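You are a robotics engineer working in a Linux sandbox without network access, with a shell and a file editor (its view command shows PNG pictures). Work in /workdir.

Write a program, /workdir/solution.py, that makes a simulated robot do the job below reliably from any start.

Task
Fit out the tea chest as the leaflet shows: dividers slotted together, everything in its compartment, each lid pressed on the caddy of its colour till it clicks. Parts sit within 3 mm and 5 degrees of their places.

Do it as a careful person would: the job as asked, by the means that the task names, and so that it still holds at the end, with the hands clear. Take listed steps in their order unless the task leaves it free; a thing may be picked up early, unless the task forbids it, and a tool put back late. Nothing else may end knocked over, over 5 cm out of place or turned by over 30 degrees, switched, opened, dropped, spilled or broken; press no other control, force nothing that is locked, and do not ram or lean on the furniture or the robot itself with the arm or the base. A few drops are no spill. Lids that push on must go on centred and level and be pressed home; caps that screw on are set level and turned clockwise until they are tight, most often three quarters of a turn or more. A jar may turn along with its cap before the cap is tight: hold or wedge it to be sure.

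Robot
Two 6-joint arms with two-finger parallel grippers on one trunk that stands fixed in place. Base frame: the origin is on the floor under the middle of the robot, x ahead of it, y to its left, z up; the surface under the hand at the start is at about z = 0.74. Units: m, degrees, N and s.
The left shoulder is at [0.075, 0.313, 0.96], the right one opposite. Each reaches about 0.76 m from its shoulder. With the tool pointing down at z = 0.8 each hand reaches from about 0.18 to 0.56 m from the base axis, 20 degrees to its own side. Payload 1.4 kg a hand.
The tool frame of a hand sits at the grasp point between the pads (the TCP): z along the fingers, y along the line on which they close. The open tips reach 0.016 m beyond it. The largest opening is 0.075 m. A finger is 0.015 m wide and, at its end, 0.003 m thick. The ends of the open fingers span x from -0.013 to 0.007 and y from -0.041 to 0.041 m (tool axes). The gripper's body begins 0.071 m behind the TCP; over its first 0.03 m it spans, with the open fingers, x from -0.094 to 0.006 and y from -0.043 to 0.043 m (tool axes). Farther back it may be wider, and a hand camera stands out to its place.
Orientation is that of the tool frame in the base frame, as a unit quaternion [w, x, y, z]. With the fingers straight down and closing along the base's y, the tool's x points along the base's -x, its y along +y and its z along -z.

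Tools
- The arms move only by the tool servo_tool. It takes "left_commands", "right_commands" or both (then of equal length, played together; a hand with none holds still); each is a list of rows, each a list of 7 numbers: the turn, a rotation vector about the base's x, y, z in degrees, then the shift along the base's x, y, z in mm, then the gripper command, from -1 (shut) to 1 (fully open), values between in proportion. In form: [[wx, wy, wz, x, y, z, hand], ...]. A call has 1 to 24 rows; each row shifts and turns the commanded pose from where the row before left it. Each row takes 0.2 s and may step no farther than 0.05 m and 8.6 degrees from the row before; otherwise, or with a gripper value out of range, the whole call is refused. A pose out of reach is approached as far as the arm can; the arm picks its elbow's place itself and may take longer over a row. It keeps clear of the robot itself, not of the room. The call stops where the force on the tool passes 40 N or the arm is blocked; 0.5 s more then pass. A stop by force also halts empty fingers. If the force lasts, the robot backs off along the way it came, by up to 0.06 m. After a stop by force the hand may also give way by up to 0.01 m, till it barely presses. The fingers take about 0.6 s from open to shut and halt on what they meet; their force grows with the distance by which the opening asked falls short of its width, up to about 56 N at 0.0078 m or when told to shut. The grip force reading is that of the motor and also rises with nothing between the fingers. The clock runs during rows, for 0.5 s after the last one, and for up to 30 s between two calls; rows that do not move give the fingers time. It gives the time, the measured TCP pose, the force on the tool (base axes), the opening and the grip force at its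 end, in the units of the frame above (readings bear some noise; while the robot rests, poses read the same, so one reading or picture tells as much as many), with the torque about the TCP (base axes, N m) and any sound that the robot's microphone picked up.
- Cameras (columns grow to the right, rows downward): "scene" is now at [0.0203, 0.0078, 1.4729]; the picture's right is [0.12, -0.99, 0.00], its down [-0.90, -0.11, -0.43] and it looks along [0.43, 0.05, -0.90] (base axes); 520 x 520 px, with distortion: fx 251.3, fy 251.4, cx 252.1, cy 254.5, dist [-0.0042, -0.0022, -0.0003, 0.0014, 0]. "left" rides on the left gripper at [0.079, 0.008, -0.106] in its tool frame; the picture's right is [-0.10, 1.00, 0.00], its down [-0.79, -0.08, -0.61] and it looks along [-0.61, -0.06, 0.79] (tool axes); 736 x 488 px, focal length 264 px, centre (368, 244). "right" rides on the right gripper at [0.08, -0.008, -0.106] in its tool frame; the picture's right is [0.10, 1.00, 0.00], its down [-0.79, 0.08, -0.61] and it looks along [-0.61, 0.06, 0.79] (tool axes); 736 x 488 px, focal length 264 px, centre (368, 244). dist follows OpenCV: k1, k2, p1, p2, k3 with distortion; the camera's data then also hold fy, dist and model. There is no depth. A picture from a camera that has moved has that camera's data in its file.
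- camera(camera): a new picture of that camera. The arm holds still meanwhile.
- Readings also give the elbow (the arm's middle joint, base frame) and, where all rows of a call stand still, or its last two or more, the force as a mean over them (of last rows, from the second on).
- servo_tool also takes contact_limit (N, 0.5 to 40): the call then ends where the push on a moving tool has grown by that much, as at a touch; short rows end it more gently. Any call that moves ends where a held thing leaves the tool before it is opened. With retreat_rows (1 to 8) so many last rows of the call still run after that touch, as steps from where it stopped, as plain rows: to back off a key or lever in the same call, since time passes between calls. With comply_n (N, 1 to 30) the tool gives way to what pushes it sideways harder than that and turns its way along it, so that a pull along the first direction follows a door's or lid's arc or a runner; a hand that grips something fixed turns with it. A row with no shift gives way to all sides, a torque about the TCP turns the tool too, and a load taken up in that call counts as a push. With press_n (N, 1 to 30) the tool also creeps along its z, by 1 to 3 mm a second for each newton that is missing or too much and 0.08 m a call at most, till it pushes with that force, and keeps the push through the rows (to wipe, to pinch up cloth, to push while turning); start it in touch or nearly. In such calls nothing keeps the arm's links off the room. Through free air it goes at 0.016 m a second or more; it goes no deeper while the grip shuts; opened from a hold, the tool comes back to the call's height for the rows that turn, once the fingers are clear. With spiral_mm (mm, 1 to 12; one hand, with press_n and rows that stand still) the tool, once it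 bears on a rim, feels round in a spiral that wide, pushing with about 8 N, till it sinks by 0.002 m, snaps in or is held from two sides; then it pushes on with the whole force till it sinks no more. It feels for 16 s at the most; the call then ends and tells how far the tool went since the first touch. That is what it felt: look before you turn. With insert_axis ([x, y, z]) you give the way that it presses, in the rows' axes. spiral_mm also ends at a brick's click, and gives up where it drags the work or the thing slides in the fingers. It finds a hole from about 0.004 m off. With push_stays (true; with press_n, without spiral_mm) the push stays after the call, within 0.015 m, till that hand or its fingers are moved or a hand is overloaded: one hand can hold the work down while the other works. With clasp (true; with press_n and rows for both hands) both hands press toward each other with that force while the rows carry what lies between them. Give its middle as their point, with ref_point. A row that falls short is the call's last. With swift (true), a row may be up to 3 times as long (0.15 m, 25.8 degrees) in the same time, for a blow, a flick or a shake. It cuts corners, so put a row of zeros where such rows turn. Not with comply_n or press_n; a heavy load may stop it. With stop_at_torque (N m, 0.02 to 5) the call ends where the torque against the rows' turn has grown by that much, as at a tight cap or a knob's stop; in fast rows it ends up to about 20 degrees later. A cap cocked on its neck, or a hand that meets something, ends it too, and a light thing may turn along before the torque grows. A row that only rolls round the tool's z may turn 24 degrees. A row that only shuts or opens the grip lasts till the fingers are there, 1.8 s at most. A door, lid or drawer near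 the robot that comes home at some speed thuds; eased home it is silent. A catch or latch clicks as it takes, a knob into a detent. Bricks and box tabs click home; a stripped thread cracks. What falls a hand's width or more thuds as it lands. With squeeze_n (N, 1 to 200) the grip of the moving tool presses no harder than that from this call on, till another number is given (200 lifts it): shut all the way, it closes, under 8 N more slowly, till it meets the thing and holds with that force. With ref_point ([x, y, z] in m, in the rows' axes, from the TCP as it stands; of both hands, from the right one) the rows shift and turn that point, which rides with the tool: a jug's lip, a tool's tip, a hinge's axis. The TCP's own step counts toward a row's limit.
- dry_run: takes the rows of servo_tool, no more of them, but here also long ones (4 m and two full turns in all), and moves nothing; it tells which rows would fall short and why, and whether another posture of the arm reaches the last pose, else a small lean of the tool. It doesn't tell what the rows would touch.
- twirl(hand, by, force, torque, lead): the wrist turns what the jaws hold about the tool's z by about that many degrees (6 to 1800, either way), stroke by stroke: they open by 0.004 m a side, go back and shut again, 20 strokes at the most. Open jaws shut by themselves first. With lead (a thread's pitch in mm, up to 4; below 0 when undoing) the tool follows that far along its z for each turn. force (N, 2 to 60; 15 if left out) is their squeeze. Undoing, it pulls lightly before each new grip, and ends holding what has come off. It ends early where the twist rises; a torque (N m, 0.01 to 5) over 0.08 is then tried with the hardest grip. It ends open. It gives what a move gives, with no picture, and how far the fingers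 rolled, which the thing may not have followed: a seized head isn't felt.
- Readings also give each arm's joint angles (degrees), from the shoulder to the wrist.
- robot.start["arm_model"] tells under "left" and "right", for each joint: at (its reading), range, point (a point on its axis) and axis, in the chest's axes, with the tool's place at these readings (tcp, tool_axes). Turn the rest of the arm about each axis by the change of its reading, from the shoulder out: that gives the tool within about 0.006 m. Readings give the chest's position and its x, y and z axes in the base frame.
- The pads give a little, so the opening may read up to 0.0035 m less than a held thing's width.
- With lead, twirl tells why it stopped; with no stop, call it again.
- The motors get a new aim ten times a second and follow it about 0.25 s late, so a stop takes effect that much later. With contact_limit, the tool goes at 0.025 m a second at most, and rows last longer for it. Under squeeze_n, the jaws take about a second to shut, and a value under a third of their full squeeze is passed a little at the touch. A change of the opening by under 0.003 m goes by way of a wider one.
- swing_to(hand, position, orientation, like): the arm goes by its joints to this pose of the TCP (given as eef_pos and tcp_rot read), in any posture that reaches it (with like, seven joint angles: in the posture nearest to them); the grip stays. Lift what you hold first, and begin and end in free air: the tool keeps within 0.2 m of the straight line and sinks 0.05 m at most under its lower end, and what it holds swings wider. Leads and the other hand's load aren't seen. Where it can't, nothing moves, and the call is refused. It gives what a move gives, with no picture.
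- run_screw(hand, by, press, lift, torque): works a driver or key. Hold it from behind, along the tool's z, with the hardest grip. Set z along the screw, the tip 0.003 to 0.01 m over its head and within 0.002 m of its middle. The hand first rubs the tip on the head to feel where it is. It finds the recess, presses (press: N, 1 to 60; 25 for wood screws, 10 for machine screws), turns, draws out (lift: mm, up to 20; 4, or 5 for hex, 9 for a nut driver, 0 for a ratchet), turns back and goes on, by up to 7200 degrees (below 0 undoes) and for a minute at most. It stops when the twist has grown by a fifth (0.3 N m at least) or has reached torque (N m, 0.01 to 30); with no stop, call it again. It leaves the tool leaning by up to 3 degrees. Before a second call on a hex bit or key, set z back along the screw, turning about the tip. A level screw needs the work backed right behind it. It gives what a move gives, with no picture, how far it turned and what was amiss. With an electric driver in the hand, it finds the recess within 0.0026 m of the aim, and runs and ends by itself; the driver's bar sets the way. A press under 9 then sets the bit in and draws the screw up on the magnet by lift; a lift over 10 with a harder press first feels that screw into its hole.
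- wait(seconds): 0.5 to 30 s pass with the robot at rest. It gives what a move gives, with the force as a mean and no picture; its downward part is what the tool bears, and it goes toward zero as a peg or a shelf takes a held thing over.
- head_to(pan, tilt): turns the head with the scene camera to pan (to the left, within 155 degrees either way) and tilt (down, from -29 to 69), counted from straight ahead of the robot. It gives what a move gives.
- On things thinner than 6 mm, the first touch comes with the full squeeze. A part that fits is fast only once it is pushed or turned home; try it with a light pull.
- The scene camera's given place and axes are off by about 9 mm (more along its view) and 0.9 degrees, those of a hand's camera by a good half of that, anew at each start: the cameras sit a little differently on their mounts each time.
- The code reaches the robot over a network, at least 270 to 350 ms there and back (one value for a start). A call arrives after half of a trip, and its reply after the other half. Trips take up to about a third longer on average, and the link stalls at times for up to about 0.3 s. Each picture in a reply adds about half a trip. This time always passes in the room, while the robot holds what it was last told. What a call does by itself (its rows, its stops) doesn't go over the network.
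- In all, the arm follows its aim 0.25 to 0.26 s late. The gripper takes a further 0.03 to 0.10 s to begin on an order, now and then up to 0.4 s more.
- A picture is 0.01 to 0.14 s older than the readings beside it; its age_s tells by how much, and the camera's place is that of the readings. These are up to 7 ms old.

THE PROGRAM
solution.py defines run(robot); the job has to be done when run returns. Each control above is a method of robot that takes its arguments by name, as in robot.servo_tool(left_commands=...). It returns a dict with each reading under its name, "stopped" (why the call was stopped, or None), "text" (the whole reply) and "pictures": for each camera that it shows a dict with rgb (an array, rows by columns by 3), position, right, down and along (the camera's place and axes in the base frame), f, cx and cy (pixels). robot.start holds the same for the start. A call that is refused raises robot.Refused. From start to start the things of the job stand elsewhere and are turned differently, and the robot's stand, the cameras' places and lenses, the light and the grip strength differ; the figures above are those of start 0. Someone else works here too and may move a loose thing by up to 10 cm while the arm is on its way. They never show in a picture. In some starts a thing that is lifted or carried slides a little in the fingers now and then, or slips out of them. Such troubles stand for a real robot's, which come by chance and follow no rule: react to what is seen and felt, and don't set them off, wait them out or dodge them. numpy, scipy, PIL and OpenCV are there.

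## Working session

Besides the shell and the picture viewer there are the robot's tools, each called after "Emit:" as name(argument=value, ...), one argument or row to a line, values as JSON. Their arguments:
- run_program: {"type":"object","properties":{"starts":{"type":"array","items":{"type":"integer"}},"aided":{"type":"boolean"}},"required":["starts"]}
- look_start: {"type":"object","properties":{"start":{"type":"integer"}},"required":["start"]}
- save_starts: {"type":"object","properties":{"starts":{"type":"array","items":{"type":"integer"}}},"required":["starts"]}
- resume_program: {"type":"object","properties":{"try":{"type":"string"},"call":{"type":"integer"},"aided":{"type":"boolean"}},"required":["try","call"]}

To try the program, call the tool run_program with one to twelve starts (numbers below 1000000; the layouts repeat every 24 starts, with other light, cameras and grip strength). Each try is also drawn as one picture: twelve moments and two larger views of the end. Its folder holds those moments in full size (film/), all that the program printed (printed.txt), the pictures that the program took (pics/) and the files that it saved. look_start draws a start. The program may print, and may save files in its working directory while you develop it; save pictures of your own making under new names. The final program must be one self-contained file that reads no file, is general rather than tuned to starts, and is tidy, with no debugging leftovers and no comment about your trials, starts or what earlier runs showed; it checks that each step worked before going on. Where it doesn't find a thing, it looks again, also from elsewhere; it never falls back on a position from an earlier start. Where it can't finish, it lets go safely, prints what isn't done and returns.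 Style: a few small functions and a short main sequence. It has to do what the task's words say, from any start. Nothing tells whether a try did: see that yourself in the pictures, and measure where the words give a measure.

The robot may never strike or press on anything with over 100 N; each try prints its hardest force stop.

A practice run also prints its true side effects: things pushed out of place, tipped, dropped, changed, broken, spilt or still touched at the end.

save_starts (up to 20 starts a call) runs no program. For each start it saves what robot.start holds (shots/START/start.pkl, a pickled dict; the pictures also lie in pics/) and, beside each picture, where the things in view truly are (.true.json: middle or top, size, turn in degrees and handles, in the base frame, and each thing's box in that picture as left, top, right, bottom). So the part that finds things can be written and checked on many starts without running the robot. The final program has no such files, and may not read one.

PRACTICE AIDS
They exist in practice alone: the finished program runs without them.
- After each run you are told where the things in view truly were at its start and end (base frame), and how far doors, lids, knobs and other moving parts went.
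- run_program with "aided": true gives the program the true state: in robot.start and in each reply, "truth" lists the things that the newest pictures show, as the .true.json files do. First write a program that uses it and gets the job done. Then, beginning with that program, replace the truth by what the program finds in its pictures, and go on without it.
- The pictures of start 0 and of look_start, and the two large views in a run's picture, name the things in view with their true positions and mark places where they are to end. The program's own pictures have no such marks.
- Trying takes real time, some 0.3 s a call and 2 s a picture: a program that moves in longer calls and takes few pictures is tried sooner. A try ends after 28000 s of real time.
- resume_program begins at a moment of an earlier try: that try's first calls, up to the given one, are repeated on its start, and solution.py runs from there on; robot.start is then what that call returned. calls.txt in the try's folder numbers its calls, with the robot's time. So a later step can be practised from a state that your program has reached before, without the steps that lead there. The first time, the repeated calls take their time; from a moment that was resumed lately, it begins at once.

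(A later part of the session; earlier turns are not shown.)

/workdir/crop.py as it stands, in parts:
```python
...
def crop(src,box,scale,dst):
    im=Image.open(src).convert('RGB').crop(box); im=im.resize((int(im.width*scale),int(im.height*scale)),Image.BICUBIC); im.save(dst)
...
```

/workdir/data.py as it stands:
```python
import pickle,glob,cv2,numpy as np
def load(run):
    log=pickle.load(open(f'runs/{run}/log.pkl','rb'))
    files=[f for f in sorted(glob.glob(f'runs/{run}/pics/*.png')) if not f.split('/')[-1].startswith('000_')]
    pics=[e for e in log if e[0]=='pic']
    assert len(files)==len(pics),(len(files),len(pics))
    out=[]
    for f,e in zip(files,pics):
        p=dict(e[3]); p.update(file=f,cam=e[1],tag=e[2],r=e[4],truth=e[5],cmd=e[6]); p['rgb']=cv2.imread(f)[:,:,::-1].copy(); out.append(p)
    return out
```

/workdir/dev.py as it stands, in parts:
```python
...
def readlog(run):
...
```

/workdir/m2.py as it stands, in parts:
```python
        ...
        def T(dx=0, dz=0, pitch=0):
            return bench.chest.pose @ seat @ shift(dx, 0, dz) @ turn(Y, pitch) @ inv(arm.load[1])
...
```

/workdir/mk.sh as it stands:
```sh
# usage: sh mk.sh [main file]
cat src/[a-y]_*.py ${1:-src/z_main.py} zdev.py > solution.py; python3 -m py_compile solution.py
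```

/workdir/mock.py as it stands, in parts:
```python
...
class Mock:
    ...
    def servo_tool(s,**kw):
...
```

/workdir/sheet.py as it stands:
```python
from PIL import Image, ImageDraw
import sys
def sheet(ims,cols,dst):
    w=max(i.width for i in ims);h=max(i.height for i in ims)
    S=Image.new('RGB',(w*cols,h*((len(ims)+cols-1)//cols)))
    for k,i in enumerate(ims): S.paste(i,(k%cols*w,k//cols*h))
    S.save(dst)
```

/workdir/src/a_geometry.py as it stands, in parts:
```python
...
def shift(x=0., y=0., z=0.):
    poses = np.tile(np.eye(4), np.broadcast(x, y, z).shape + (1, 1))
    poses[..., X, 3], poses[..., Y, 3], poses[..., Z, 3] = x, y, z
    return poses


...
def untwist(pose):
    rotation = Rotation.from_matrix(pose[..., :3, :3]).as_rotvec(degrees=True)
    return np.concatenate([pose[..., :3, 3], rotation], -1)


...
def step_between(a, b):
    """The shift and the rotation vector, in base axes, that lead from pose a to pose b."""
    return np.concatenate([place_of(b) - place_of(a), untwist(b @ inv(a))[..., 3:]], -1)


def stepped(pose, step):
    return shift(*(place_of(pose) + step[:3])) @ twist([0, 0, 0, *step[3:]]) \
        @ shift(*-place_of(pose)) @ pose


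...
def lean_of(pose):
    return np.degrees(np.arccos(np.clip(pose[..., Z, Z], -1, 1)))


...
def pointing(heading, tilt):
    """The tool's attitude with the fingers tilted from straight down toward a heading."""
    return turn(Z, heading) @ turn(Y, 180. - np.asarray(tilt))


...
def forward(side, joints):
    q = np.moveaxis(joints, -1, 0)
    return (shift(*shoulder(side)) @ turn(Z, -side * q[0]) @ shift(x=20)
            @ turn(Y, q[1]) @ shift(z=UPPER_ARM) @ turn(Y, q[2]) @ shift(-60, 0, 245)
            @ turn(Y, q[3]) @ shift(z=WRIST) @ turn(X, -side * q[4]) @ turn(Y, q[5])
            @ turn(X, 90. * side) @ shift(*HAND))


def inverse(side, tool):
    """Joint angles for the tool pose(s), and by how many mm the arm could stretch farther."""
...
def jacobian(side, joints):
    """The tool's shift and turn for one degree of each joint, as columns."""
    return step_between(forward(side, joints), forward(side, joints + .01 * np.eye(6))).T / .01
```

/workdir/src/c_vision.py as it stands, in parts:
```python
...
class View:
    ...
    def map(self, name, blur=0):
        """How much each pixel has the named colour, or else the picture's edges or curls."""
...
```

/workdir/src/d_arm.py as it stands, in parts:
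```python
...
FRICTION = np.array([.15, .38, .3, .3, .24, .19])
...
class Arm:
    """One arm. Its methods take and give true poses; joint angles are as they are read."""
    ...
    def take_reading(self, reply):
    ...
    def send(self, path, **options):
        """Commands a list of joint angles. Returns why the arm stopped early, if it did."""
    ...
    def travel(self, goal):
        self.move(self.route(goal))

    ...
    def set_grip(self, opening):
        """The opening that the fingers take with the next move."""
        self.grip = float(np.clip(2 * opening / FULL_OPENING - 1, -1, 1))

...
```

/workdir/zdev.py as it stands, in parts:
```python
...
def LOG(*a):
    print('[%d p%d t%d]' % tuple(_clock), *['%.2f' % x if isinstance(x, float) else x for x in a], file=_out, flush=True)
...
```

```bash
cd /workdir; cat > lagdata.py <<'E'
from dev import *
def pose_of(r,n):
    w,x,y,z=r[n+'_tcp_rot']; p=shift(*np.multiply(r[n+'_eef_pos'],1000)); p[:3,:3]=Rotation.from_quat([x,y,z,w]).as_matrix(); return p
def lagdata(run):
    log=readlog(run); out={}
    for n,side in(('left',1),('right',-1)):
        cmd=pose_of(log[0][2],n); D=[]
        for i,(name,kw,r) in enumerate(log):
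            rows=kw.get(n+'_commands')
            if rows is None: continue
            path=[]
            for row in rows: cmd=stepped(cmd,np.r_[row[3:6],row[:3]]); path.append(cmd)
            q=inverse(side,pose_of(r,n))[0]; C=inverse(side,np.array(path))[0]
            D.append(dict(i=i,c=C[-1],C=C,q=q,F=np.r_[r[n+'_force'],r[n+'_wrist_torque']],n=len(rows),t=r['clock'],side=side))
        out[n]=D
    return out
if __name__=='__main__':
    D=lagdata(sys.argv[1])['left']
    for a,b in list(zip(D,D[1:]))[int(sys.argv[2]):int(sys.argv[3])]:
        J=jacobian(1,b['q']); tau=(J[:3].T@b['F'][:3])*57.3/1000+J[3:].T@b['F'][3:]
        print(b['i'],b['n'],'dc',b['c']-a['c'],'dq',b['q']-a['q'],'lag',b['c']-b['q'],'tau',tau)
E
python3 lagdata.py 010_start0 16 56 | sed 's/  */ /g'
```

```text
60 5 dc [ 0.54 3.72 1.85 -6.16 0.91 0.45] dq [ 0.57 4.02 1.52 -5.98 0.91 0.19] lag [ 0.17 0.22 0.09 -0.22 0.42 0.26] tau [ 0.13 -0.45 -1.02 -0.58 -0.07 -0.05]
61 2 dc [ 0. 0. 0. 0. 0. -0.] dq [-0.05 -0.04 0.09 -0.04 0.11 -0.06] lag [ 0.22 0.26 -0.01 -0.19 0.31 0.32] tau [-0.07 -0.22 0.07 0.21 0.07 -0.05]
62 6 dc [-0.36 -4.11 -2.28 5.66 0.11 -0.44] dq [-0.28 -3.68 -1.37 4.69 -0.08 -0.16] lag [ 0.14 -0.17 -0.93 0.78 0.49 0.03] tau [ 0.16 0.36 0.16 -0.05 -0.12 0.02]
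63 21 dc [ 13.95 29.57 -56.98 31.59 -5.35 -76.09] dq [ 13.96 28.44 -56.44 31.69 -4.57 -75.81] lag [ 0.13 0.95 -1.46 0.68 -0.28 -0.25] tau [ 0.13 -0.33 -0.21 -0.03 -0.01 0.05]
68 4 dc [-1.39 0.8 0.92 -2.26 -2.84 -1.49] dq [-1.2 1.12 0.39 -1.72 -2.79 -1.39] lag [-0.06 0.64 -0.94 0.15 -0.33 -0.35] tau [ 0.36 0.15 0.38 0.38 -0.05 0.07]
69 2 dc [ 0.4 -1.02 0.45 -0.51 -0.04 0.01] dq [ 0.18 -0.08 0.37 -0.66 -0.28 -0.2 ] lag [ 0.16 -0.31 -0.86 0.3 -0.09 -0.14] tau [-0.17 0.41 -0.12 -0.38 0.1 -0.07]
70 2 dc [-0.37 -0.19 0.07 0.77 0.72 0.57] dq [-0.24 -0.39 0.05 0.43 0.4 0.08] lag [ 0.03 -0.1 -0.84 0.65 0.23 0.35] tau [ 0.13 -1.63 -3.56 -3.07 -0. -0.46]
71 2 dc [ 0.46 0.94 0.05 -0.88 -0.64 0.13] dq [ 0.28 0.02 0.56 -0.63 -0.25 0.21] lag [ 0.2 0.82 -1.34 0.4 -0.16 0.27] tau [-0.51 0.75 1.9 1.71 0.18 0.26]
74 2 dc [-0.26 0.35 -1.47 1.32 0.22 -0.49] dq [-0.14 0.27 -1.12 0.6 0.02 -0.04] lag [ 0.08 0.9 -1.7 1.12 0.04 -0.18] tau [ 0.11 0.74 1.1 0.79 -0.06 0.17]
75 2 dc [ 0.33 0.03 0.94 0.07 0.05 -0.07] dq [ 0.18 0.24 0.65 0.34 0.03 -0.06] lag [ 0.24 0.68 -1.4 0.85 0.07 -0.19] tau [ 0. 0.37 -0.05 -0.27 0. -0.04]
76 2 dc [-0.37 -0.89 -1. -0.85 -0.17 -0. ] dq [-0.17 -0.25 -1.48 -0.31 -0.14 -0.27] lag [ 0.04 0.05 -0.93 0.31 0.04 0.08] tau [ 0.13 2.03 2.89 2.13 -0.14 0.4 ]
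77 3 dc [0.4 0.53 1.76 0.45 0.5 0.65] dq [0.29 0.05 1.62 0.21 0.46 0.56] lag [ 0.15 0.53 -0.79 0.54 0.08 0.17] tau [ 0.03 -0.2 -0.32 -0.22 -0.04 -0.04]
78 5 dc [-0.48 0.75 0.73 -2.23 -0.82 -0.66] dq [-0.21 0.93 0.24 -1.53 -0.54 -0.35] lag [-0.12 0.35 -0.3 -0.16 -0.2 -0.14] tau [ 0.68 0.07 0.3 0.32 -0.23 0.1 ]
81 4 dc [-0.6 -1.09 0.77 -0.5 0.7 -0.19] dq [-0.43 -0.47 1.22 -0.95 0.26 -0.1 ] lag [-0.28 -0.27 -0.74 0.29 0.23 -0.23] tau [ 0.08 -0.7 -1.29 -1.03 0.04 -0.17]
82 4 dc [ 0.63 1.48 -0.72 -0.38 0.68 0.69] dq [ 0.18 0.69 -0.56 0.11 -0.01 0.17] lag [ 0.17 0.52 -0.9 -0.21 0.92 0.28] tau [-0.39 0.54 1.09 0.93 0.1 0.15]
85 4 dc [ 0.63 1.27 -1.25 0.88 1.08 0.76] dq [ 0.76 0.92 -0.75 0.23 1.47 0.96] lag [ 0.04 0.87 -1.39 0.44 0.53 0.08] tau [-0.22 0.55 1.13 0.96 0.02 0.09]
86 10 dc [ 0.02 1.92 3.21 -5.13 0. 0.02] dq [-0.25 2.04 1.77 -3.64 -0.06 -0.1 ] lag [ 0.31 0.75 0.04 -1.04 0.59 0.2 ] tau [ 0.37 -0.27 1.69 2.14 -0.09 0.34]
89 2 dc [0. 0. 0. 0. 0. 0.] dq [ 0.17 0.02 0.02 -0.29 0.28 0.02] lag [ 0.14 0.73 0.03 -0.76 0.32 0.17] tau [ 0.64 -0.6 -0.2 0.17 -0.22 0.06]
90 10 dc [-0.13 -3.68 -7.25 10.34 -0.72 -0.26] dq [-0.04 -2.43 -7.32 9.46 -0.5 -0.1 ] lag [ 0.05 -0.52 0.1 0.12 0.09 0.02] tau [-0.21 0.75 0.78 0.42 0.06 0.06]
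94 17 dc [-28.78 -78.77 59.49 8.82 6.97 58.62] dq [-29.13 -79.31 59.83 8.54 6.75 57.94] lag [ 0.39 0.02 -0.25 0.39 0.31 0.69] tau [-0.01 -0.01 -0.52 -0.43 0.02 -0.04]
95 11 dc [ -0.81 30.48 16.44 -56.86 -5.22 2.38] dq [ -0.48 30.23 15.87 -56.16 -4.67 3. ] lag [ 0.06 0.26 0.32 -0.31 -0.24 0.07] tau [ 0.38 -0.13 0.04 0.12 -0.17 0.03]
97 5 dc [ 0.52 4.64 5.22 -10.37 1.25 0.38] dq [ 0.16 4.65 5.43 -10.48 0.47 0.08] lag [ 0.42 0.24 0.11 -0.2 0.54 0.37] tau [ 0.17 -0.4 -0.17 0.11 -0.12 0.01]
99 5 dc [ 0.23 4.14 2.41 -7.14 0.51 0.27] dq [ 0.32 3.8 2.68 -7.16 0.78 0.42] lag [ 0.33 0.58 -0.16 -0.18 0.27 0.22] tau [-0.28 -0.16 -0.11 -0.02 0.12 -0.1 ]
100 2 dc [-0.39 0.37 -0.89 0.08 -0.75 -0.52] dq [-0.12 0.58 -0.67 -0.11 -0.5 -0.48] lag [ 0.07 0.37 -0.38 0. 0.02 0.18] tau [-0.04 0.89 2.8 1.54 -0.01 -0.06]
101 2 dc [ 0.32 -0.97 0.97 0.65 0.71 0.72] dq [ 0.04 -0.5 0.53 0.86 0.59 0.59] lag [ 0.35 -0.1 0.07 -0.21 0.14 0.32] tau [ 0.14 0.07 -0.15 -0.14 -0.06 -0.04]
102 2 dc [-0.02 1.05 -0.76 -1.34 -0.84 -0.63] dq [-0.02 0.38 -0.31 -1.54 -0.59 -0.31] lag [ 0.36 0.58 -0.38 -0.01 -0.11 -0. ] tau [-0.05 0.12 0.68 0.41 0.04 0.03]
103 2 dc [-0. 0. 0. -0. -0. -0.] dq [ 0.07 -0.03 0.09 -0.18 0.1 -0.07] lag [ 0.29 0.61 -0.46 0.17 -0.22 0.06] tau [-0. 0.05 0.25 0.17 0.03 0. ]
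104 7 dc [ 0.1 -5.28 -1.82 6.83 0.59 -0.06] dq [ 0.12 -4.35 -1.75 6.65 0.36 0.15] lag [ 0.26 -0.32 -0.54 0.35 0.01 -0.14] tau [-0.08 0.52 0.44 0.09 0.03 0.01]
105 21 dc [ 49. 47.53 -86.13 43.11 19.16 45.93] dq [ 49.14 46.86 -86.19 43.12 19.11 45.67] lag [ 0.12 0.35 -0.48 0.34 0.07 0.12] tau [ 0.2 0.89 1.33 1.09 -0.08 -0.12]
110 3 dc [ -1.29 6.36 -12.45 9.41 -3.74 -1.22] dq [ -1.02 6.24 -12.47 9.43 -3.28 -0.91] lag [-0.15 0.47 -0.46 0.33 -0.4 -0.19] tau [-0.08 0.84 0.93 0.71 0.02 -0.05]
111 2 dc [ 0.27 -0.87 1.67 -1.44 0.12 0.44] dq [ 0.28 -0.49 1.63 -1.2 0.15 0.13] lag [-0.17 0.1 -0.42 0.08 -0.43 0.11] tau [-0.06 2.55 3.94 3.7 0.05 -0.48]
112 2 dc [-0.48 1.19 -1.26 1.01 -0.23 -0.46] dq [-0.4 0.91 -1.29 0.81 -0.24 -0.32] lag [-0.24 0.37 -0.39 0.28 -0.42 -0.02] tau [ 0.2 -0.78 -1.33 -1.33 -0.07 0.2 ]
113 2 dc [ 0.46 -1.29 1.32 -1.05 0.58 0.62] dq [ 0.15 -0.52 1.25 -0.56 0.04 0.63] lag [ 0.06 -0.4 -0.32 -0.22 0.13 -0.04] tau [-0.18 0.92 0.63 0.26 0.03 -0.05]
116 2 dc [ 0.24 -1.17 1.57 -1.34 0.21 0.54] dq [ 0.11 -2.01 2.81 -2.3 0.08 0.52] lag [ 0.18 0.45 -1.56 0.74 0.26 -0.01] tau [-0.01 -2.16 -4.07 -4. -0. 0.43]
117 2 dc [ 0.12 1.68 -2.01 1.65 0.13 0.03] dq [ 0.14 0.9 -1.61 1.21 0.2 -0.07] lag [ 0.17 1.23 -1.96 1.18 0.19 0.09] tau [-0.23 0.35 0.68 0.7 0.06 -0.12]
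118 2 dc [-0.12 -0.44 1.01 -0.87 -0.55 0.1 ] dq [ 0.03 0.28 0.53 -0.53 -0.21 0.09] lag [ 0.01 0.51 -1.47 0.84 -0.15 0.1 ] tau [ 0.35 -1.49 -2.82 -2.81 -0.12 0.3 ]
119 2 dc [-0.24 -0.65 -0.92 0.96 0.62 0.01] dq [-0.17 -1.6 0.58 0.25 0.36 0.15] lag [-0.05 1.46 -2.97 1.55 0.1 -0.05] tau [-0.91 0.94 1.19 0.96 0.23 -0.19]
120 10 dc [ 0.44 2.09 1.76 -2.53 -0.7 -0.52] dq [ 0.26 1.34 1.6 -2.1 -0.28 -0.3 ] lag [ 0.12 2.22 -2.81 1.12 -0.32 -0.27] tau [-0.29 -0.84 -0.41 0.04 0.03 0. ]
123 3 dc [-0.37 2.55 -5.61 3.41 -0.13 -0.13] dq [-0.18 2.24 -4.45 2.98 -0.01 -0.21] lag [-0.06 2.53 -3.98 1.55 -0.44 -0.19] tau [-0.05 -0.01 0.81 1.15 0.05 -0.12]
124 5 dc [ 0.79 -4.47 9.84 -7.43 1.71 0.53] dq [ 0.37 -3.71 7.2 -5.14 0.65 0.2 ] lag [ 0.36 1.77 -1.34 -0.74 0.61 0.14] tau [ 0.07 -3.27 -4.26 -3.3 -0.13 0.38]
```

```bash
cd /workdir; for s in 2 5 6; do echo == $s; sed -n '/plan/,$p' runs/010_start$s/out.txt | egrep "plan|other|lean|TEXT|watch" | head -24| cut -c1-150 | sed 's/  */ /g; s/\] \[.*F/] F/'; done; grep -c . runs/010_start5/out.txt; grep "examine" runs/010_start5/out.txt | grep -i "divider" | cut -c1-130; python3 -c "
from dev import *
l=readlog('010_start0'); print(l[60][2]['left_tcp_rot'],l[60][2]['left_eef_pos'],l[60][2].keys())"
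```

```text
== 2
[53 p24 t124] plan wood long divider right 1.28 15.00
[66 p27 t179] watch [-205.97 117.94 121.99] -4.36
[69 p29 t185] other [-5.89 -1.82 56.93 0.11 1.32 -1.58] 0.85 [0.18 0.51 0.27 0.38 0.11 0.25]
[75 p31 t192] other [-0.52 1.62 43.67 -0.52 1.7 -0.1 ] 0.84 [0.21 0.52 0.32 0.36 0.13 0.25]
[80 p31 t201] lean right miss [-0.78 0.32 0.36 -0.13 0.09 -0.2 ] F [0.9 0.2 0.7] [-0.01, 0.01, 0.04]
[82 p33 t201] other [-2.41 1.23 37.23 0.07 1.48 -0.23] 0.77 [0.19 0.54 0.36 0.35 0.14 0.26]
[83 p33 t204] lean right miss [ 2.28 -0.8 1.43 0.04 -0.38 -0.15] F [-2.3 -0.6 0.2] [-0.02, 0.0, 0.02]
[84 p33 t206] lean right miss [ 2.24 1.41 3.58 0.57 -0.57 -0.2 ] F [ 2.5 -0.3 1.7] [0.08, 0.02, 0.02]
[86 p35 t206] other [ 4.11 -2.08 34.54 -0.38 0.4 -0.27] 0.78 [0.21 0.55 0.35 0.34 0.15 0.27]
[87 p35 t210] lean right miss [ 1.68 2.88 3.43 1.24 -0.55 -0.46] F [0.8 0.9 1.1] [0.16, 0.03, -0.04]
[88 p35 t212] lean right miss [ 3.04 3.18 7.57 1.74 -0.89 -0.2 ] F [ 0.1 -0.7 2.4] [0.26, 0.06, 0.0]
[90 p37 t212] other [ 6.38 -4.17 17.48 -0.52 -6.29 -0.62] 0.66 [0.2 0.61 0.42 0.38 0.15 0.25]
[92 p37 t218] lean right miss [ 2.26 -1.32 3.1 -0.12 -0.79 -0.2 ] F [ 2.7 0.2 -0.6] [-0.02, -0.05, -0.03]
[96 p39 t229] plan wood short divider right 1.83 25.00
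[108 p42 t252] watch [-217.23 135.12 130.63] 0.26
[111 p44 t259] other [-3.93 -4.27 53.65 -1.03 1.02 0.59] 0.73 [0.86 0.8 0.47 0.36 0.26 0.27]
[117 p46 t266] other [-1.6 1.13 45.89 0.15 3.69 0. ] 0.77 [0.86 0.73 0.39 0.37 0.22 0.24]
[122 p46 t275] lean right miss [ 5.7 1.41 5.1 0.37 -1.33 -0.25] F [0.6 0.2 1.5] [0.02, 0.05, 0.04]
[124 p48 t275] other [ 3.66 3.76 44.05 0.89 1.96 -0.48] 0.60 [1.03 0.83 0.54 0.36 0.26 0.26]
[125 p48 t278] lean right miss [ 6.4 1.95 6.18 0.58 -1.65 -0.18] F [-0.6 0.4 -0.4] [0.04, -0.14, -0.02]
[126 p48 t280] lean right miss [11.72 4.52 9.17 0.75 -2.72 -0.22] F [1.9 0.4 1.1] [0.06, -0.06, 0.04]
[128 p50 t280] other [12.64 6.24 42.86 1.28 -1.26 -0.84] 0.70 [1.07 0.86 0.62 0.36 0.3 0.26]
[129 p50 t284] lean right miss [ 8.37 3.83 10.92 0.6 -1.88 0.08] F [0.8 0.3 3.5] [0.07, -0.11, 0.0]
[130 p50 t287] lean right miss [21.94 6.56 23.45 0.86 -5.18 -0.16] F [-2.3 -0.8 6.7] [0.06, -0.29, 0.01]
== 5
[55 p25 t118] plan wood long divider left 0.55 0.00
[67 p28 t168] watch [-171.84 -163.91 172.35] -18.43
[70 p30 t174] other [ 0.08 0.38 57.18 0.69 -0.12 -0.12] 0.87 [0.24 0.65 0.53 0.37 0.19 0.23]
[76 p32 t180] other [-0.69 -1.42 47.65 -0.12 1.59 -0.06] 0.91 [0.24 0.69 0.59 0.37 0.21 0.24]
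[81 p32 t189] lean left miss [-1.15 0.73 1.5 -0.06 0.23 0.22] F [ 1.4 -0.7 2.9] [0.19, 0.08, 0.01]
[83 p34 t189] other [-0.7 2.45 39.56 0.78 1.54 -0.08] 0.90 [0.23 0.68 0.62 0.36 0.22 0.24]
[84 p34 t192] lean left miss [-1.38 -2.77 2.89 -0.25 0.07 -0.28] F [ 2.7 -3.1 1.9] [0.13, 0.07, 0.04]
[85 p34 t193] lean left miss [-1.8 -3.04 1.11 -1.03 -0.01 -0.2 ] F [-2.6 0.6 1.7] [-0.21, 0.03, -0.06]
[87 p36 t193] other [-2.02 3.21 34.08 0.19 2.08 -0.38] 0.92 [0.23 0.68 0.67 0.36 0.23 0.24]
[88 p36 t196] lean left miss [-0.71 -4.55 2.44 -1.87 0.06 -0.79] F [-3. 0.9 2.4] [-0.39, 0.03, -0.09]
[89 p36 t199] lean left miss [ 1.03 -5.99 6.12 -2.11 -0.01 -0.46] F [-1.5 0. 4.5] [-0.46, 0.07, -0.13]
[91 p38 t199] other [-7.02 -2.4 16.53 1.05 8.49 -0.94] 0.85 [0.28 0.73 0.7 0.39 0.21 0.22]
[93 p38 t205] lean left miss [-0.56 -0.02 -1.82 -0.24 0.25 -0.16] F [ 0.1 -0.9 -1.6] [0.06, -0.07, -0.01]
== 6
[55 p25 t125] plan wood long divider right 2.14 20.00
[68 p28 t181] watch [-181.89 156.66 195.44] -9.55
[71 p30 t187] other [ 2.53 -0.01 58.06 -0.64 -0.82 -0.08] 0.52 [0.25 0.82 0.71 0.44 0.27 0.3 ]
[77 p32 t194] other [-2.58 6.11 50.13 1.19 2.41 -0.17] 0.81 [0.31 0.75 0.64 0.4 0.24 0.25]
[82 p32 t203] lean right miss [ 1.66 1.42 -0.02 -0.04 -0.4 0.26] F [-1.4 -0.5 0.3] [0.01, 0.04, 0.0]
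[84 p34 t203] other [-3.92 -0.21 38. 0.05 1.51 0.48] 0.88 [0.25 0.75 0.73 0.39 0.28 0.26]
[85 p34 t206] lean right miss [ 2.82 1.71 1.38 -0.05 -0.74 0.24] F [16.6 3. -0.8] [-0.03, 0.17, -0.11]
[86 p34 t208] lean right miss [ 1.72 5.2 1.97 1.05 -0.37 0.55] F [-14.6 -1.7 -0.5] [0.23, -0.04, -0.02]
[88 p36 t208] other [-5.63 1.08 35.27 0.42 1.97 0.54] 0.89 [0.27 0.76 0.75 0.39 0.29 0.27]
[89 p36 t211] lean right miss [ 2.75 6.19 2.84 1.93 -0.7 0.36] F [ 3. -0.6 1.5] [0.33, 0.01, 0.06]
[90 p36 t214] lean right miss [ 3.42 6.54 9.64 1.94 -1.2 0.44] F [-1.1 -1.1 2.4] [0.36, 0.06, 0.07]
[92 p38 t214] other [-9.9 4.22 20.41 0.79 7.21 0.14] 0.90 [0.33 0.78 0.79 0.39 0.27 0.25]
[94 p38 t220] lean right miss [ 4.04 2.26 3.61 0.34 -1.11 0.73] F [-0.2 -0.1 -0.4] [-0.08, -0.01, 0.02]
205
[55 p25 t118] examine wood long divider False [435.79 389.8  764.9 ] 0.73 [481.19 346.09 763.47   0.57   0.51 179.83]
[55 p25 t118] examine wood short divider False [435.79 389.8  764.9 ] 0.73 [397.76 440.11 766.16   0.11   0.38  -0.27]
[55 p25 t118] examine wood short divider False [ 607.49 -471.16  764.9 ] 0.40 [ 679.14 -471.03  766.34    0.14   -0.2     0.07]
[55 p25 t118] examine wood short divider False [395.38 389.8  764.9 ] 0.72 [397.76 440.11 766.15   0.11   0.35  -0.27]
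[55 p25 t118] examine wood short divider False [ 642.84 -471.16  764.9 ] 0.39 [ 667.98 -471.5   765.21    0.1    -0.16    0.07]
[55 p25 t118] examine wood short divider False [405.48 490.7  764.9 ] 0.87 [398.86 490.25 764.95   0.69   0.48   0.22]
[55 p25 t118] examine wood short divider False [349.93 389.8  764.9 ] 0.74 [397.75 440.16 766.43  -0.01   0.32  -0.25]
[55 p25 t118] examine wood short divider True [435.79 389.8  764.9 ] 0.15 [394.64 457.98 744.51  -0.01 126.86 127.3 ]
[55 p25 t118] examine wood short divider True [ 607.49 -471.16  764.9 ] 0.41 [ 607.49 -487.64  750.95   90.21   -0.39    0.62]
[55 p25 t118] examine wood short divider True [395.38 389.8  764.9 ] 0.33 [381.73 389.81 748.64   0.55 127.08 127.48]
[55 p25 t118] examine wood short divider True [ 642.84 -471.16  764.9 ] 0.45 [ 608.86 -488.52  748.72   90.33   -0.37    0.59]
[55 p25 t118] examine wood short divider True [349.93 389.8  764.9 ] 0.30 [380.97 389.2  747.38   0.33 127.26 127.28]
[0.039, -0.022, 0.999, -0.01] [0.3747, 0.2451, 0.7828] dict_keys(['stopped', 'text', 'clock', 'left_eef_pos', 'left_tcp_rot', 'left_force', 'left_wrist_torque', 'left_grip_width', 'left_grasp_force', 'left_joint angles', 'left_elbow', 'right_eef_pos', 'right_tcp_rot', 'right_force', 'right_wrist_torque', 'right_grip_width', 'right_grasp_force', 'right_joint angles', 'right_elbow', "left joints allow a turn about the tool's z of", 'chest position', 'chest axes', 'head pan, tilt', 'truth', 'pictures'])
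```

```bash
cd /workdir; cat > sh.py <<'E'
import sys
from sheet import *
# sh.py run cols scale n n n  (f-pictures; n may be n:x0,y0,x1,y1)
run,cols,sc=sys.argv[1],int(sys.argv[2]),float(sys.argv[3]); ims=[]
import glob,os
for a in sys.argv[4:]:
    if '/' in a: run,a=a.split('/')
    n,_,box=a.partition(':'); f=f'runs/{run}/f{int(n):03d}.jpg'
    if not os.path.exists(f): f=[x for x in sorted(glob.glob(f'runs/{run}/pics/*.png'),key=lambda x:int(x.split('/')[-1].split('_')[0])) if '/000_' not in x][int(n)-1]
    im=Image.open(f).convert('RGB')
    if box: im=im.crop(tuple(map(int,box.split(','))))
    ims.append(im.resize((int(im.width*sc),int(im.height*sc)),Image.BICUBIC))
sheet(ims,cols,'v/a.png')
E
python3 sh.py 010_start0 2 1 27 31 34 38
```

```text
(no output)
```

View /workdir/v/a.png

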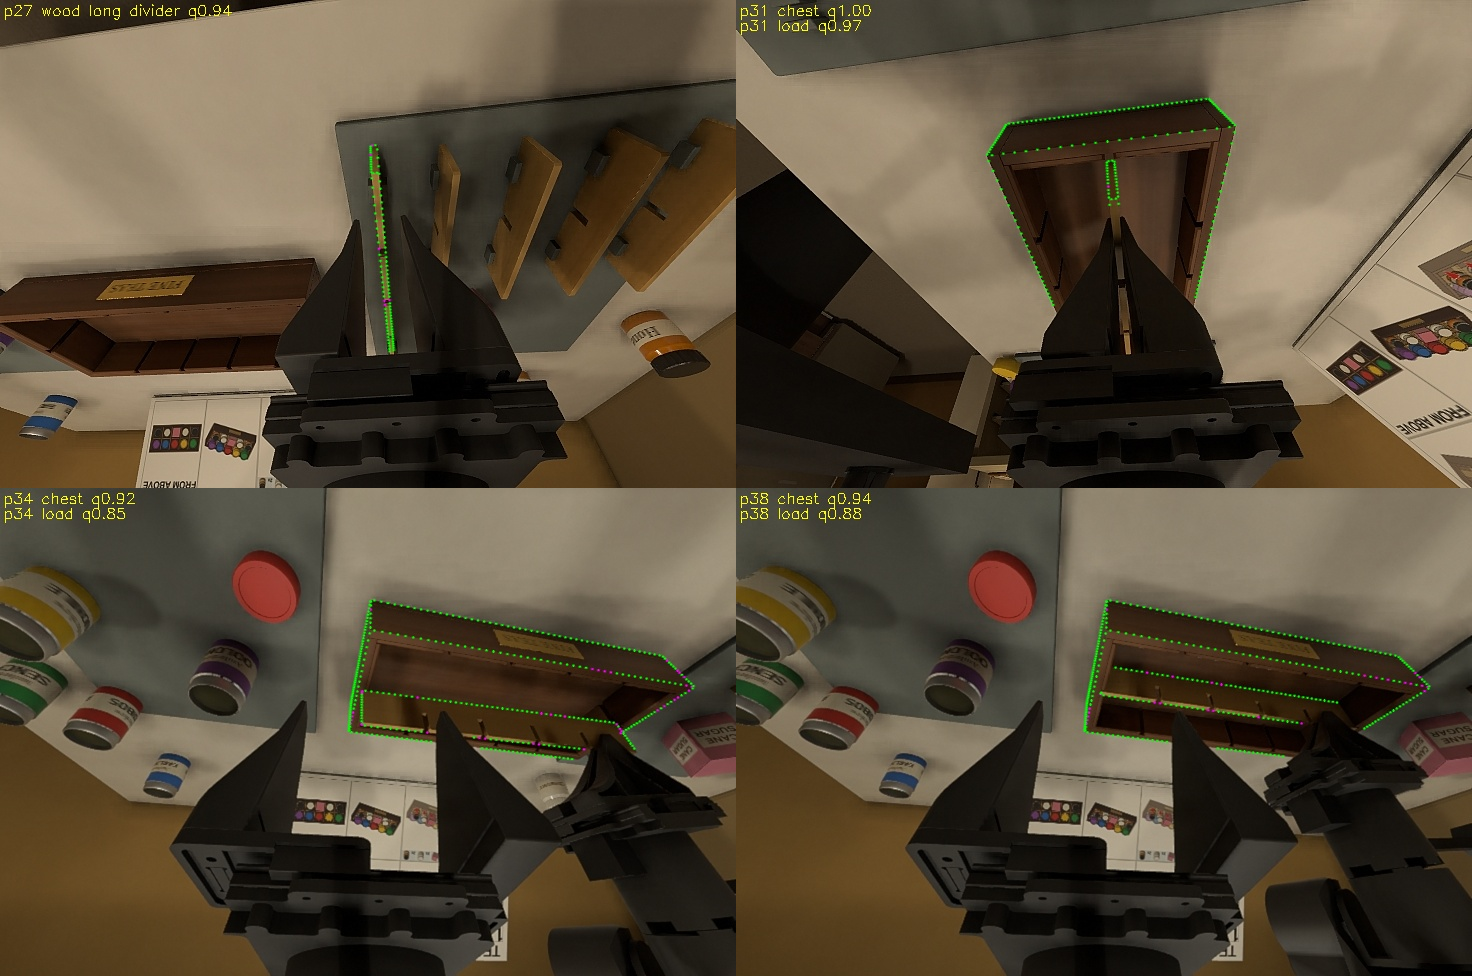

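```bash
cd /workdir; cat > t2.py <<'E'
from lagdata import *
log=readlog('010_start0'); D=lagdata('010_start0')['left']
R=np.array([log[d['i']][2]['left_joint angles'] for d in D]); Q=np.array([d['q'] for d in D]); print(R[20],Q[20])
cols=[0,1,3,4,5,6] if R.shape[1]==7 else range(6); E=R[:,cols]-Q; print(E.mean(0),E.std(0))
for k in range(20,32): print(D[k]['i'],R[k,cols]-R[k-1,cols],Q[k]-Q[k-1],D[k]['c']-D[k-1]['c'])
print(log[70][2]['text'])
for i in (72,73,79): 
    p=log[i][2]; print(p['pictures'][list(p['pictures'])[0]]['position'],p['pictures'][list(p['pictures'])[0]]['right'],p['left_eef_pos'],p['left_tcp_rot'])
E
python3 t2.py
```

```text
[ 21.8  54.6   0.   56.4  67.8  85.  -65.3] [ 21.84  54.48  56.68  67.59  85.07 -65.26]
[ 0.    0.   -0.01  0.01  0.01 -0.  ] [0.04 0.08 0.14 0.11 0.06 0.06]
63 [ 13.8  28.6 -56.8  31.9  -4.7 -76. ] [ 13.96  28.44 -56.44  31.69  -4.57 -75.81] [ 13.95  29.57 -56.98  31.59  -5.35 -76.09]
68 [-1.2  1.   0.7 -2.  -2.7 -1.4] [-1.2   1.12  0.39 -1.72 -2.79 -1.39] [-1.39  0.8   0.92 -2.26 -2.84 -1.49]
69 [ 0.2 -0.1  0.4 -0.6 -0.3 -0.1] [ 0.18 -0.08  0.37 -0.66 -0.28 -0.2 ] [ 0.4  -1.02  0.45 -0.51 -0.04  0.01]
70 [-0.3 -0.4  0.1  0.3  0.3  0. ] [-0.24 -0.39  0.05  0.43  0.4   0.08] [-0.37 -0.19  0.07  0.77  0.72  0.57]
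71 [ 0.4  0.1  0.4 -0.5 -0.2  0.2] [ 0.28  0.02  0.56 -0.63 -0.25  0.21] [ 0.46  0.94  0.05 -0.88 -0.64  0.13]
74 [-0.1  0.3 -1.2  0.7  0.1  0. ] [-0.14  0.27 -1.12  0.6   0.02 -0.04] [-0.26  0.35 -1.47  1.32  0.22 -0.49]
75 [ 0.1  0.3  0.5  0.4  0.  -0.2] [ 0.18  0.24  0.65  0.34  0.03 -0.06] [ 0.33  0.03  0.94  0.07  0.05 -0.07]
76 [-0.1 -0.3 -1.4 -0.3 -0.1 -0.1] [-0.17 -0.25 -1.48 -0.31 -0.14 -0.27] [-0.37 -0.89 -1.   -0.85 -0.17 -0.  ]
77 [0.2 0.1 1.6 0.1 0.5 0.6] [0.29 0.05 1.62 0.21 0.46 0.56] [0.4  0.53 1.76 0.45 0.5  0.65]
78 [-0.2  0.8  0.4 -1.5 -0.7 -0.4] [-0.21  0.93  0.24 -1.53 -0.54 -0.35] [-0.48  0.75  0.73 -2.23 -0.82 -0.66]
81 [-0.4 -0.5  1.4 -1.2  0.3 -0.1] [-0.43 -0.47  1.22 -0.95  0.26 -0.1 ] [-0.6  -1.09  0.77 -0.5   0.7  -0.19]
82 [ 0.2  0.7 -0.7  0.3  0.1  0.2] [ 0.18  0.69 -0.56  0.11 -0.01  0.17] [ 0.63  1.48 -0.72 -0.38  0.68  0.69]
clock: 178.4
left_eef_pos: [0.5119, 0.1496, 0.8275]
left_tcp_rot: [0.04, 0.69, 0.721, -0.055]
left_force: [12.0, -4.4, 0.0]
left_wrist_torque: [0.01, 0.06, 0.05]
left_grip_width: 0.0031
left_grasp_force: 55.9
left_joint angles: [20.5, 55.1, 0.0, 57.6, 65.5, 82.3, -66.8]
left_elbow: [0.2808, 0.2174, 1.1128]
right_eef_pos: [0.4462, -0.1016, 0.8889]
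right_tcp_rot: [0.176, -0.047, 0.983, 0.024]
right_force: [-0.7, -0.5, -0.6]
right_wrist_torque: [0.02, 0.01, 0.03]
right_grip_width: 0.075
right_grasp_force: 0.0
right_joint angles: [27.3, 28.8, 0.0, 89.1, 42.3, 95.8, 20.8]
right_elbow: [0.1922, -0.2341, 1.1923]
left joints allow a turn about the tool's z of: [50.0, -190.0]
chest position: [-0.0, 0.0002, 0.9601]
chest axes: [[1.0, 0.0, 0.0], [0.0, 1.0, 0.0], [0.0, 0.0, 1.0]]
head pan, tilt: [6.7, 64.6]Traceback (most recent call last):
  File "/workdir/t2.py", line 8, in <module>
    p=log[i][2]; print(p['pictures'][list(p['pictures'])[0]]['position'],p['pictures'][list(p['pictures'])[0]]['right'],p['left_eef_pos'],p['left_tcp_rot'])
                                                                                                                        ~^^^^^^^^^^^^^^^^
KeyError: 'left_eef_pos'
```

```bash
cd /workdir; cat > m3.py <<'E'


def run(robot):
    arm = Arm(robot, "left", 1)
    arm.set_grip(0)
    goal = shift(510, 150, 880) @ pointing(-30, 20)
    arm.travel(goal)
    def raw(rows, **kw):
        r = robot.servo_tool(left_commands=[[*map(float, w), -1.] for w in rows], **kw); arm.take_reading(r); return r
    def rep(tag, ref):
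        LOG(tag, step_between(ref, arm.tool), arm.force)
    ref = arm.tool
    for k in range(2):
        raw([[0] * 6]); rep('zero', ref)
    for axis in (3, 4, 5):
        out = []
        for s in [1] * 6 + [-1] * 12 + [1] * 6:
            raw([np.eye(6)[axis] * s]); out.append(step_between(ref, arm.tool)[:3])
        LOG('steps', axis, '\n', np.array(out).T.round(1))
    arm.aim, arm.command = arm.joints, arm.joints
    base = arm.joints.copy()
    def at(d): return inverse(1, shift(*d) @ forward(1, base))[0]
    sign = np.where(at((0, 0, -5)) >= base, 1, -1)
    for scale in (1, 2):
      ref = None
      for d in ((0, 0, 0), (0, 0, 0), (1, 0, 0), (1, 1, 0), (1, 1, 1), (-2, -1, 0), (0, 0, 0)):
        q = at(d); back = q - sign * (2 * FRICTION + .35) * scale
        arm.send([back, back, (back + q) / 2, q, q])
        ref = arm.tool if ref is None else ref
        LOG('approach', scale, d, step_between(ref, arm.tool))
    for amps in ((1, -.8, .6, -.4, .2), (2, 2, -1.6, -1.6, 1.3, 1.3, -1.1, -1.1, .9, .9, -.7, -.7, .5, .5)):
      ref = None
      for d in ((0, 0, 0), (0, 0, 0), (1, 0, 0), (1, 1, 0), (1, 1, 1), (-2, -1, 0), (0, 0, 0)):
        q = at(d)
        arm.send([q + sign * FRICTION * a * (2 if len(amps) < 6 else 1) for a in amps] + [q])
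        ref = arm.tool if ref is None else ref
        LOG('dither', len(amps), d, step_between(ref, arm.tool))
    for tilt in (0, 30):
        arm.aim, arm.command = arm.joints, arm.joints
        arm.travel(shift(370, 80, 775) @ pointing(-30, tilt))
        for k in range(8):
            raw([[0, 0, 0, 0, 0, -4]] * 2 + [[0] * 6] * 2); LOG('down', tilt, 8 * k + 8, untwist(arm.tool)[:3], 180 - lean_of(arm.tool), arm.force, arm.reply['left_joint angles'])
        raw([[0, 0, 0, 0, 0, 8]] * 6 + [[0] * 6] * 2); LOG('up', untwist(arm.tool)[:3], 180 - lean_of(arm.tool), arm.force)
        r = raw([[0] * 6] * 15, press_n=20, insert_axis=[0, 0, -1]); LOG('press', untwist(arm.tool)[:3], 180 - lean_of(arm.tool), arm.force, r['stopped'])
        raw([[0] * 6] * 2); LOG('after', untwist(arm.tool)[:3], 180 - lean_of(arm.tool), arm.force)
        raw([[0, 0, 0, 0, 0, 10]] * 3); LOG('up30', untwist(arm.tool)[:3], 180 - lean_of(arm.tool), arm.force)
E
sh mk.sh m3.py
```

```text
(no output)
```

Emit:
run_program(
  starts=[0,24],
  aided=true,
)

```text
start 0: the program ran to its end; ended at 201 s after 129 calls; force stops 1, the hardest at 40 N; side effects: none; picture: runs/011_start0/film.png
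truly, at the start (base frame, m): long divider middle [0.488, 0.246, 0.767], turned 0.0 degrees; short divider middle [0.408, 0.288, 0.767], turned 0.0 degrees; short divider middle [0.408, 0.338, 0.767], turned 0.0 degrees; short divider middle [0.408, 0.388, 0.767], turned 0.0 degrees; short divider middle [0.408, 0.438, 0.767], turned 0.0 degrees; green tea caddy middle [0.598, -0.463, 0.77], turned -98.0 degrees; yellow tea caddy middle [0.489, -0.365, 0.778], turned -10.0 degrees; red tea caddy middle [0.619, -0.389, 0.778], turned -2.0 degrees; blue tea caddy middle [0.776, -0.388, 0.77], turned -66.0 degrees; purple tea caddy middle [0.528, -0.239, 0.778], turned -90.0 degrees; honey jar middle [0.736, 0.432, 0.769], turned -40.0 degrees; creamer jar middle [0.404, 0.542, 0.769], turned -80.0 degrees; pink sugar carton middle [0.528, 0.323, 0.777], turned -145.0 degrees; creamer jar middle [0.704, 0.258, 0.769], turned -47.0 degrees; honey jar middle [0.585, 0.536, 0.769], turned 177.0 degrees; green caddy lid middle [0.352, -0.421, 0.753], turned -90.0 degrees
truly, at the end (base frame, m): long divider middle [0.488, 0.246, 0.767], turned 0.0 degrees; short divider middle [0.408, 0.288, 0.767], turned 0.0 degrees; short divider middle [0.408, 0.338, 0.767], turned 0.0 degrees; short divider middle [0.408, 0.388, 0.767], turned 0.0 degrees; short divider middle [0.408, 0.438, 0.767], turned 0.0 degrees; green tea caddy middle [0.598, -0.463, 0.77], turned -98.0 degrees; yellow tea caddy middle [0.489, -0.365, 0.778], turned -10.0 degrees; red tea caddy middle [0.619, -0.389, 0.778], turned -2.0 degrees; blue tea caddy middle [0.776, -0.388, 0.77], turned -66.0 degrees; purple tea caddy middle [0.528, -0.239, 0.778], turned -90.0 degrees; honey jar middle [0.736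, 0.432, 0.769], turned -40.0 degrees; creamer jar middle [0.404, 0.542, 0.769], turned -80.0 degrees; pink sugar carton middle [0.528, 0.323, 0.777], turned -145.0 degrees; creamer jar middle [0.704, 0.258, 0.769], turned -47.0 degrees; honey jar middle [0.585, 0.536, 0.769], turned 177.0 degrees; green caddy lid middle [0.352, -0.421, 0.753], turned -90.0 degrees

start 24: the program ran to its end; ended at 203 s after 129 calls; force stops 2, the hardest at 46 N; side effects: none; picture: runs/011_start24/film.png
truly, at the start (base frame, m): long divider middle [0.488, 0.246, 0.767], turned 0.0 degrees; short divider middle [0.408, 0.288, 0.767], turned 0.0 degrees; short divider middle [0.408, 0.338, 0.767], turned 0.0 degrees; short divider middle [0.408, 0.388, 0.767], turned 0.0 degrees; short divider middle [0.408, 0.438, 0.767], turned 0.0 degrees; green tea caddy middle [0.598, -0.463, 0.77], turned -98.0 degrees; yellow tea caddy middle [0.489, -0.365, 0.778], turned -10.0 degrees; red tea caddy middle [0.619, -0.389, 0.778], turned -2.0 degrees; blue tea caddy middle [0.776, -0.388, 0.77], turned -66.0 degrees; purple tea caddy middle [0.528, -0.239, 0.778], turned -90.0 degrees; honey jar middle [0.736, 0.432, 0.769], turned -40.0 degrees; creamer jar middle [0.404, 0.542, 0.769], turned -80.0 degrees; pink sugar carton middle [0.528, 0.323, 0.777], turned -145.0 degrees; creamer jar middle [0.704, 0.258, 0.769], turned -47.0 degrees; honey jar middle [0.585, 0.536, 0.769], turned 177.0 degrees; green caddy lid middle [0.352, -0.421, 0.753], turned -90.0 degrees
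truly, at the end (base frame, m): long divider middle [0.488, 0.246, 0.767], turned 0.0 degrees; short divider middle [0.408, 0.288, 0.767], turned 0.0 degrees; short divider middle [0.408, 0.338, 0.767], turned 0.0 degrees; short divider middle [0.408, 0.388, 0.767], turned 0.0 degrees; short divider middle [0.408, 0.438, 0.767], turned 0.0 degrees; green tea caddy middle [0.598, -0.463, 0.77], turned -98.0 degrees; yellow tea caddy middle [0.489, -0.365, 0.778], turned -10.0 degrees; red tea caddy middle [0.619, -0.389, 0.778], turned -2.0 degrees; blue tea caddy middle [0.776, -0.388, 0.77], turned -66.0 degrees; purple tea caddy middle [0.528, -0.239, 0.778], turned -90.0 degrees; honey jar middle [0.736, 0.432, 0.769], turned -40.0 degrees; creamer jar middle [0.404, 0.542, 0.769], turned -80.0 degrees; pink sugar carton middle [0.528, 0.323, 0.777], turned -145.0 degrees; creamer jar middle [0.704, 0.258, 0.769], turned -47.0 degrees; honey jar middle [0.585, 0.536, 0.769], turned 177.0 degrees; green caddy lid middle [0.352, -0.421, 0.753], turned -90.0 degrees
```

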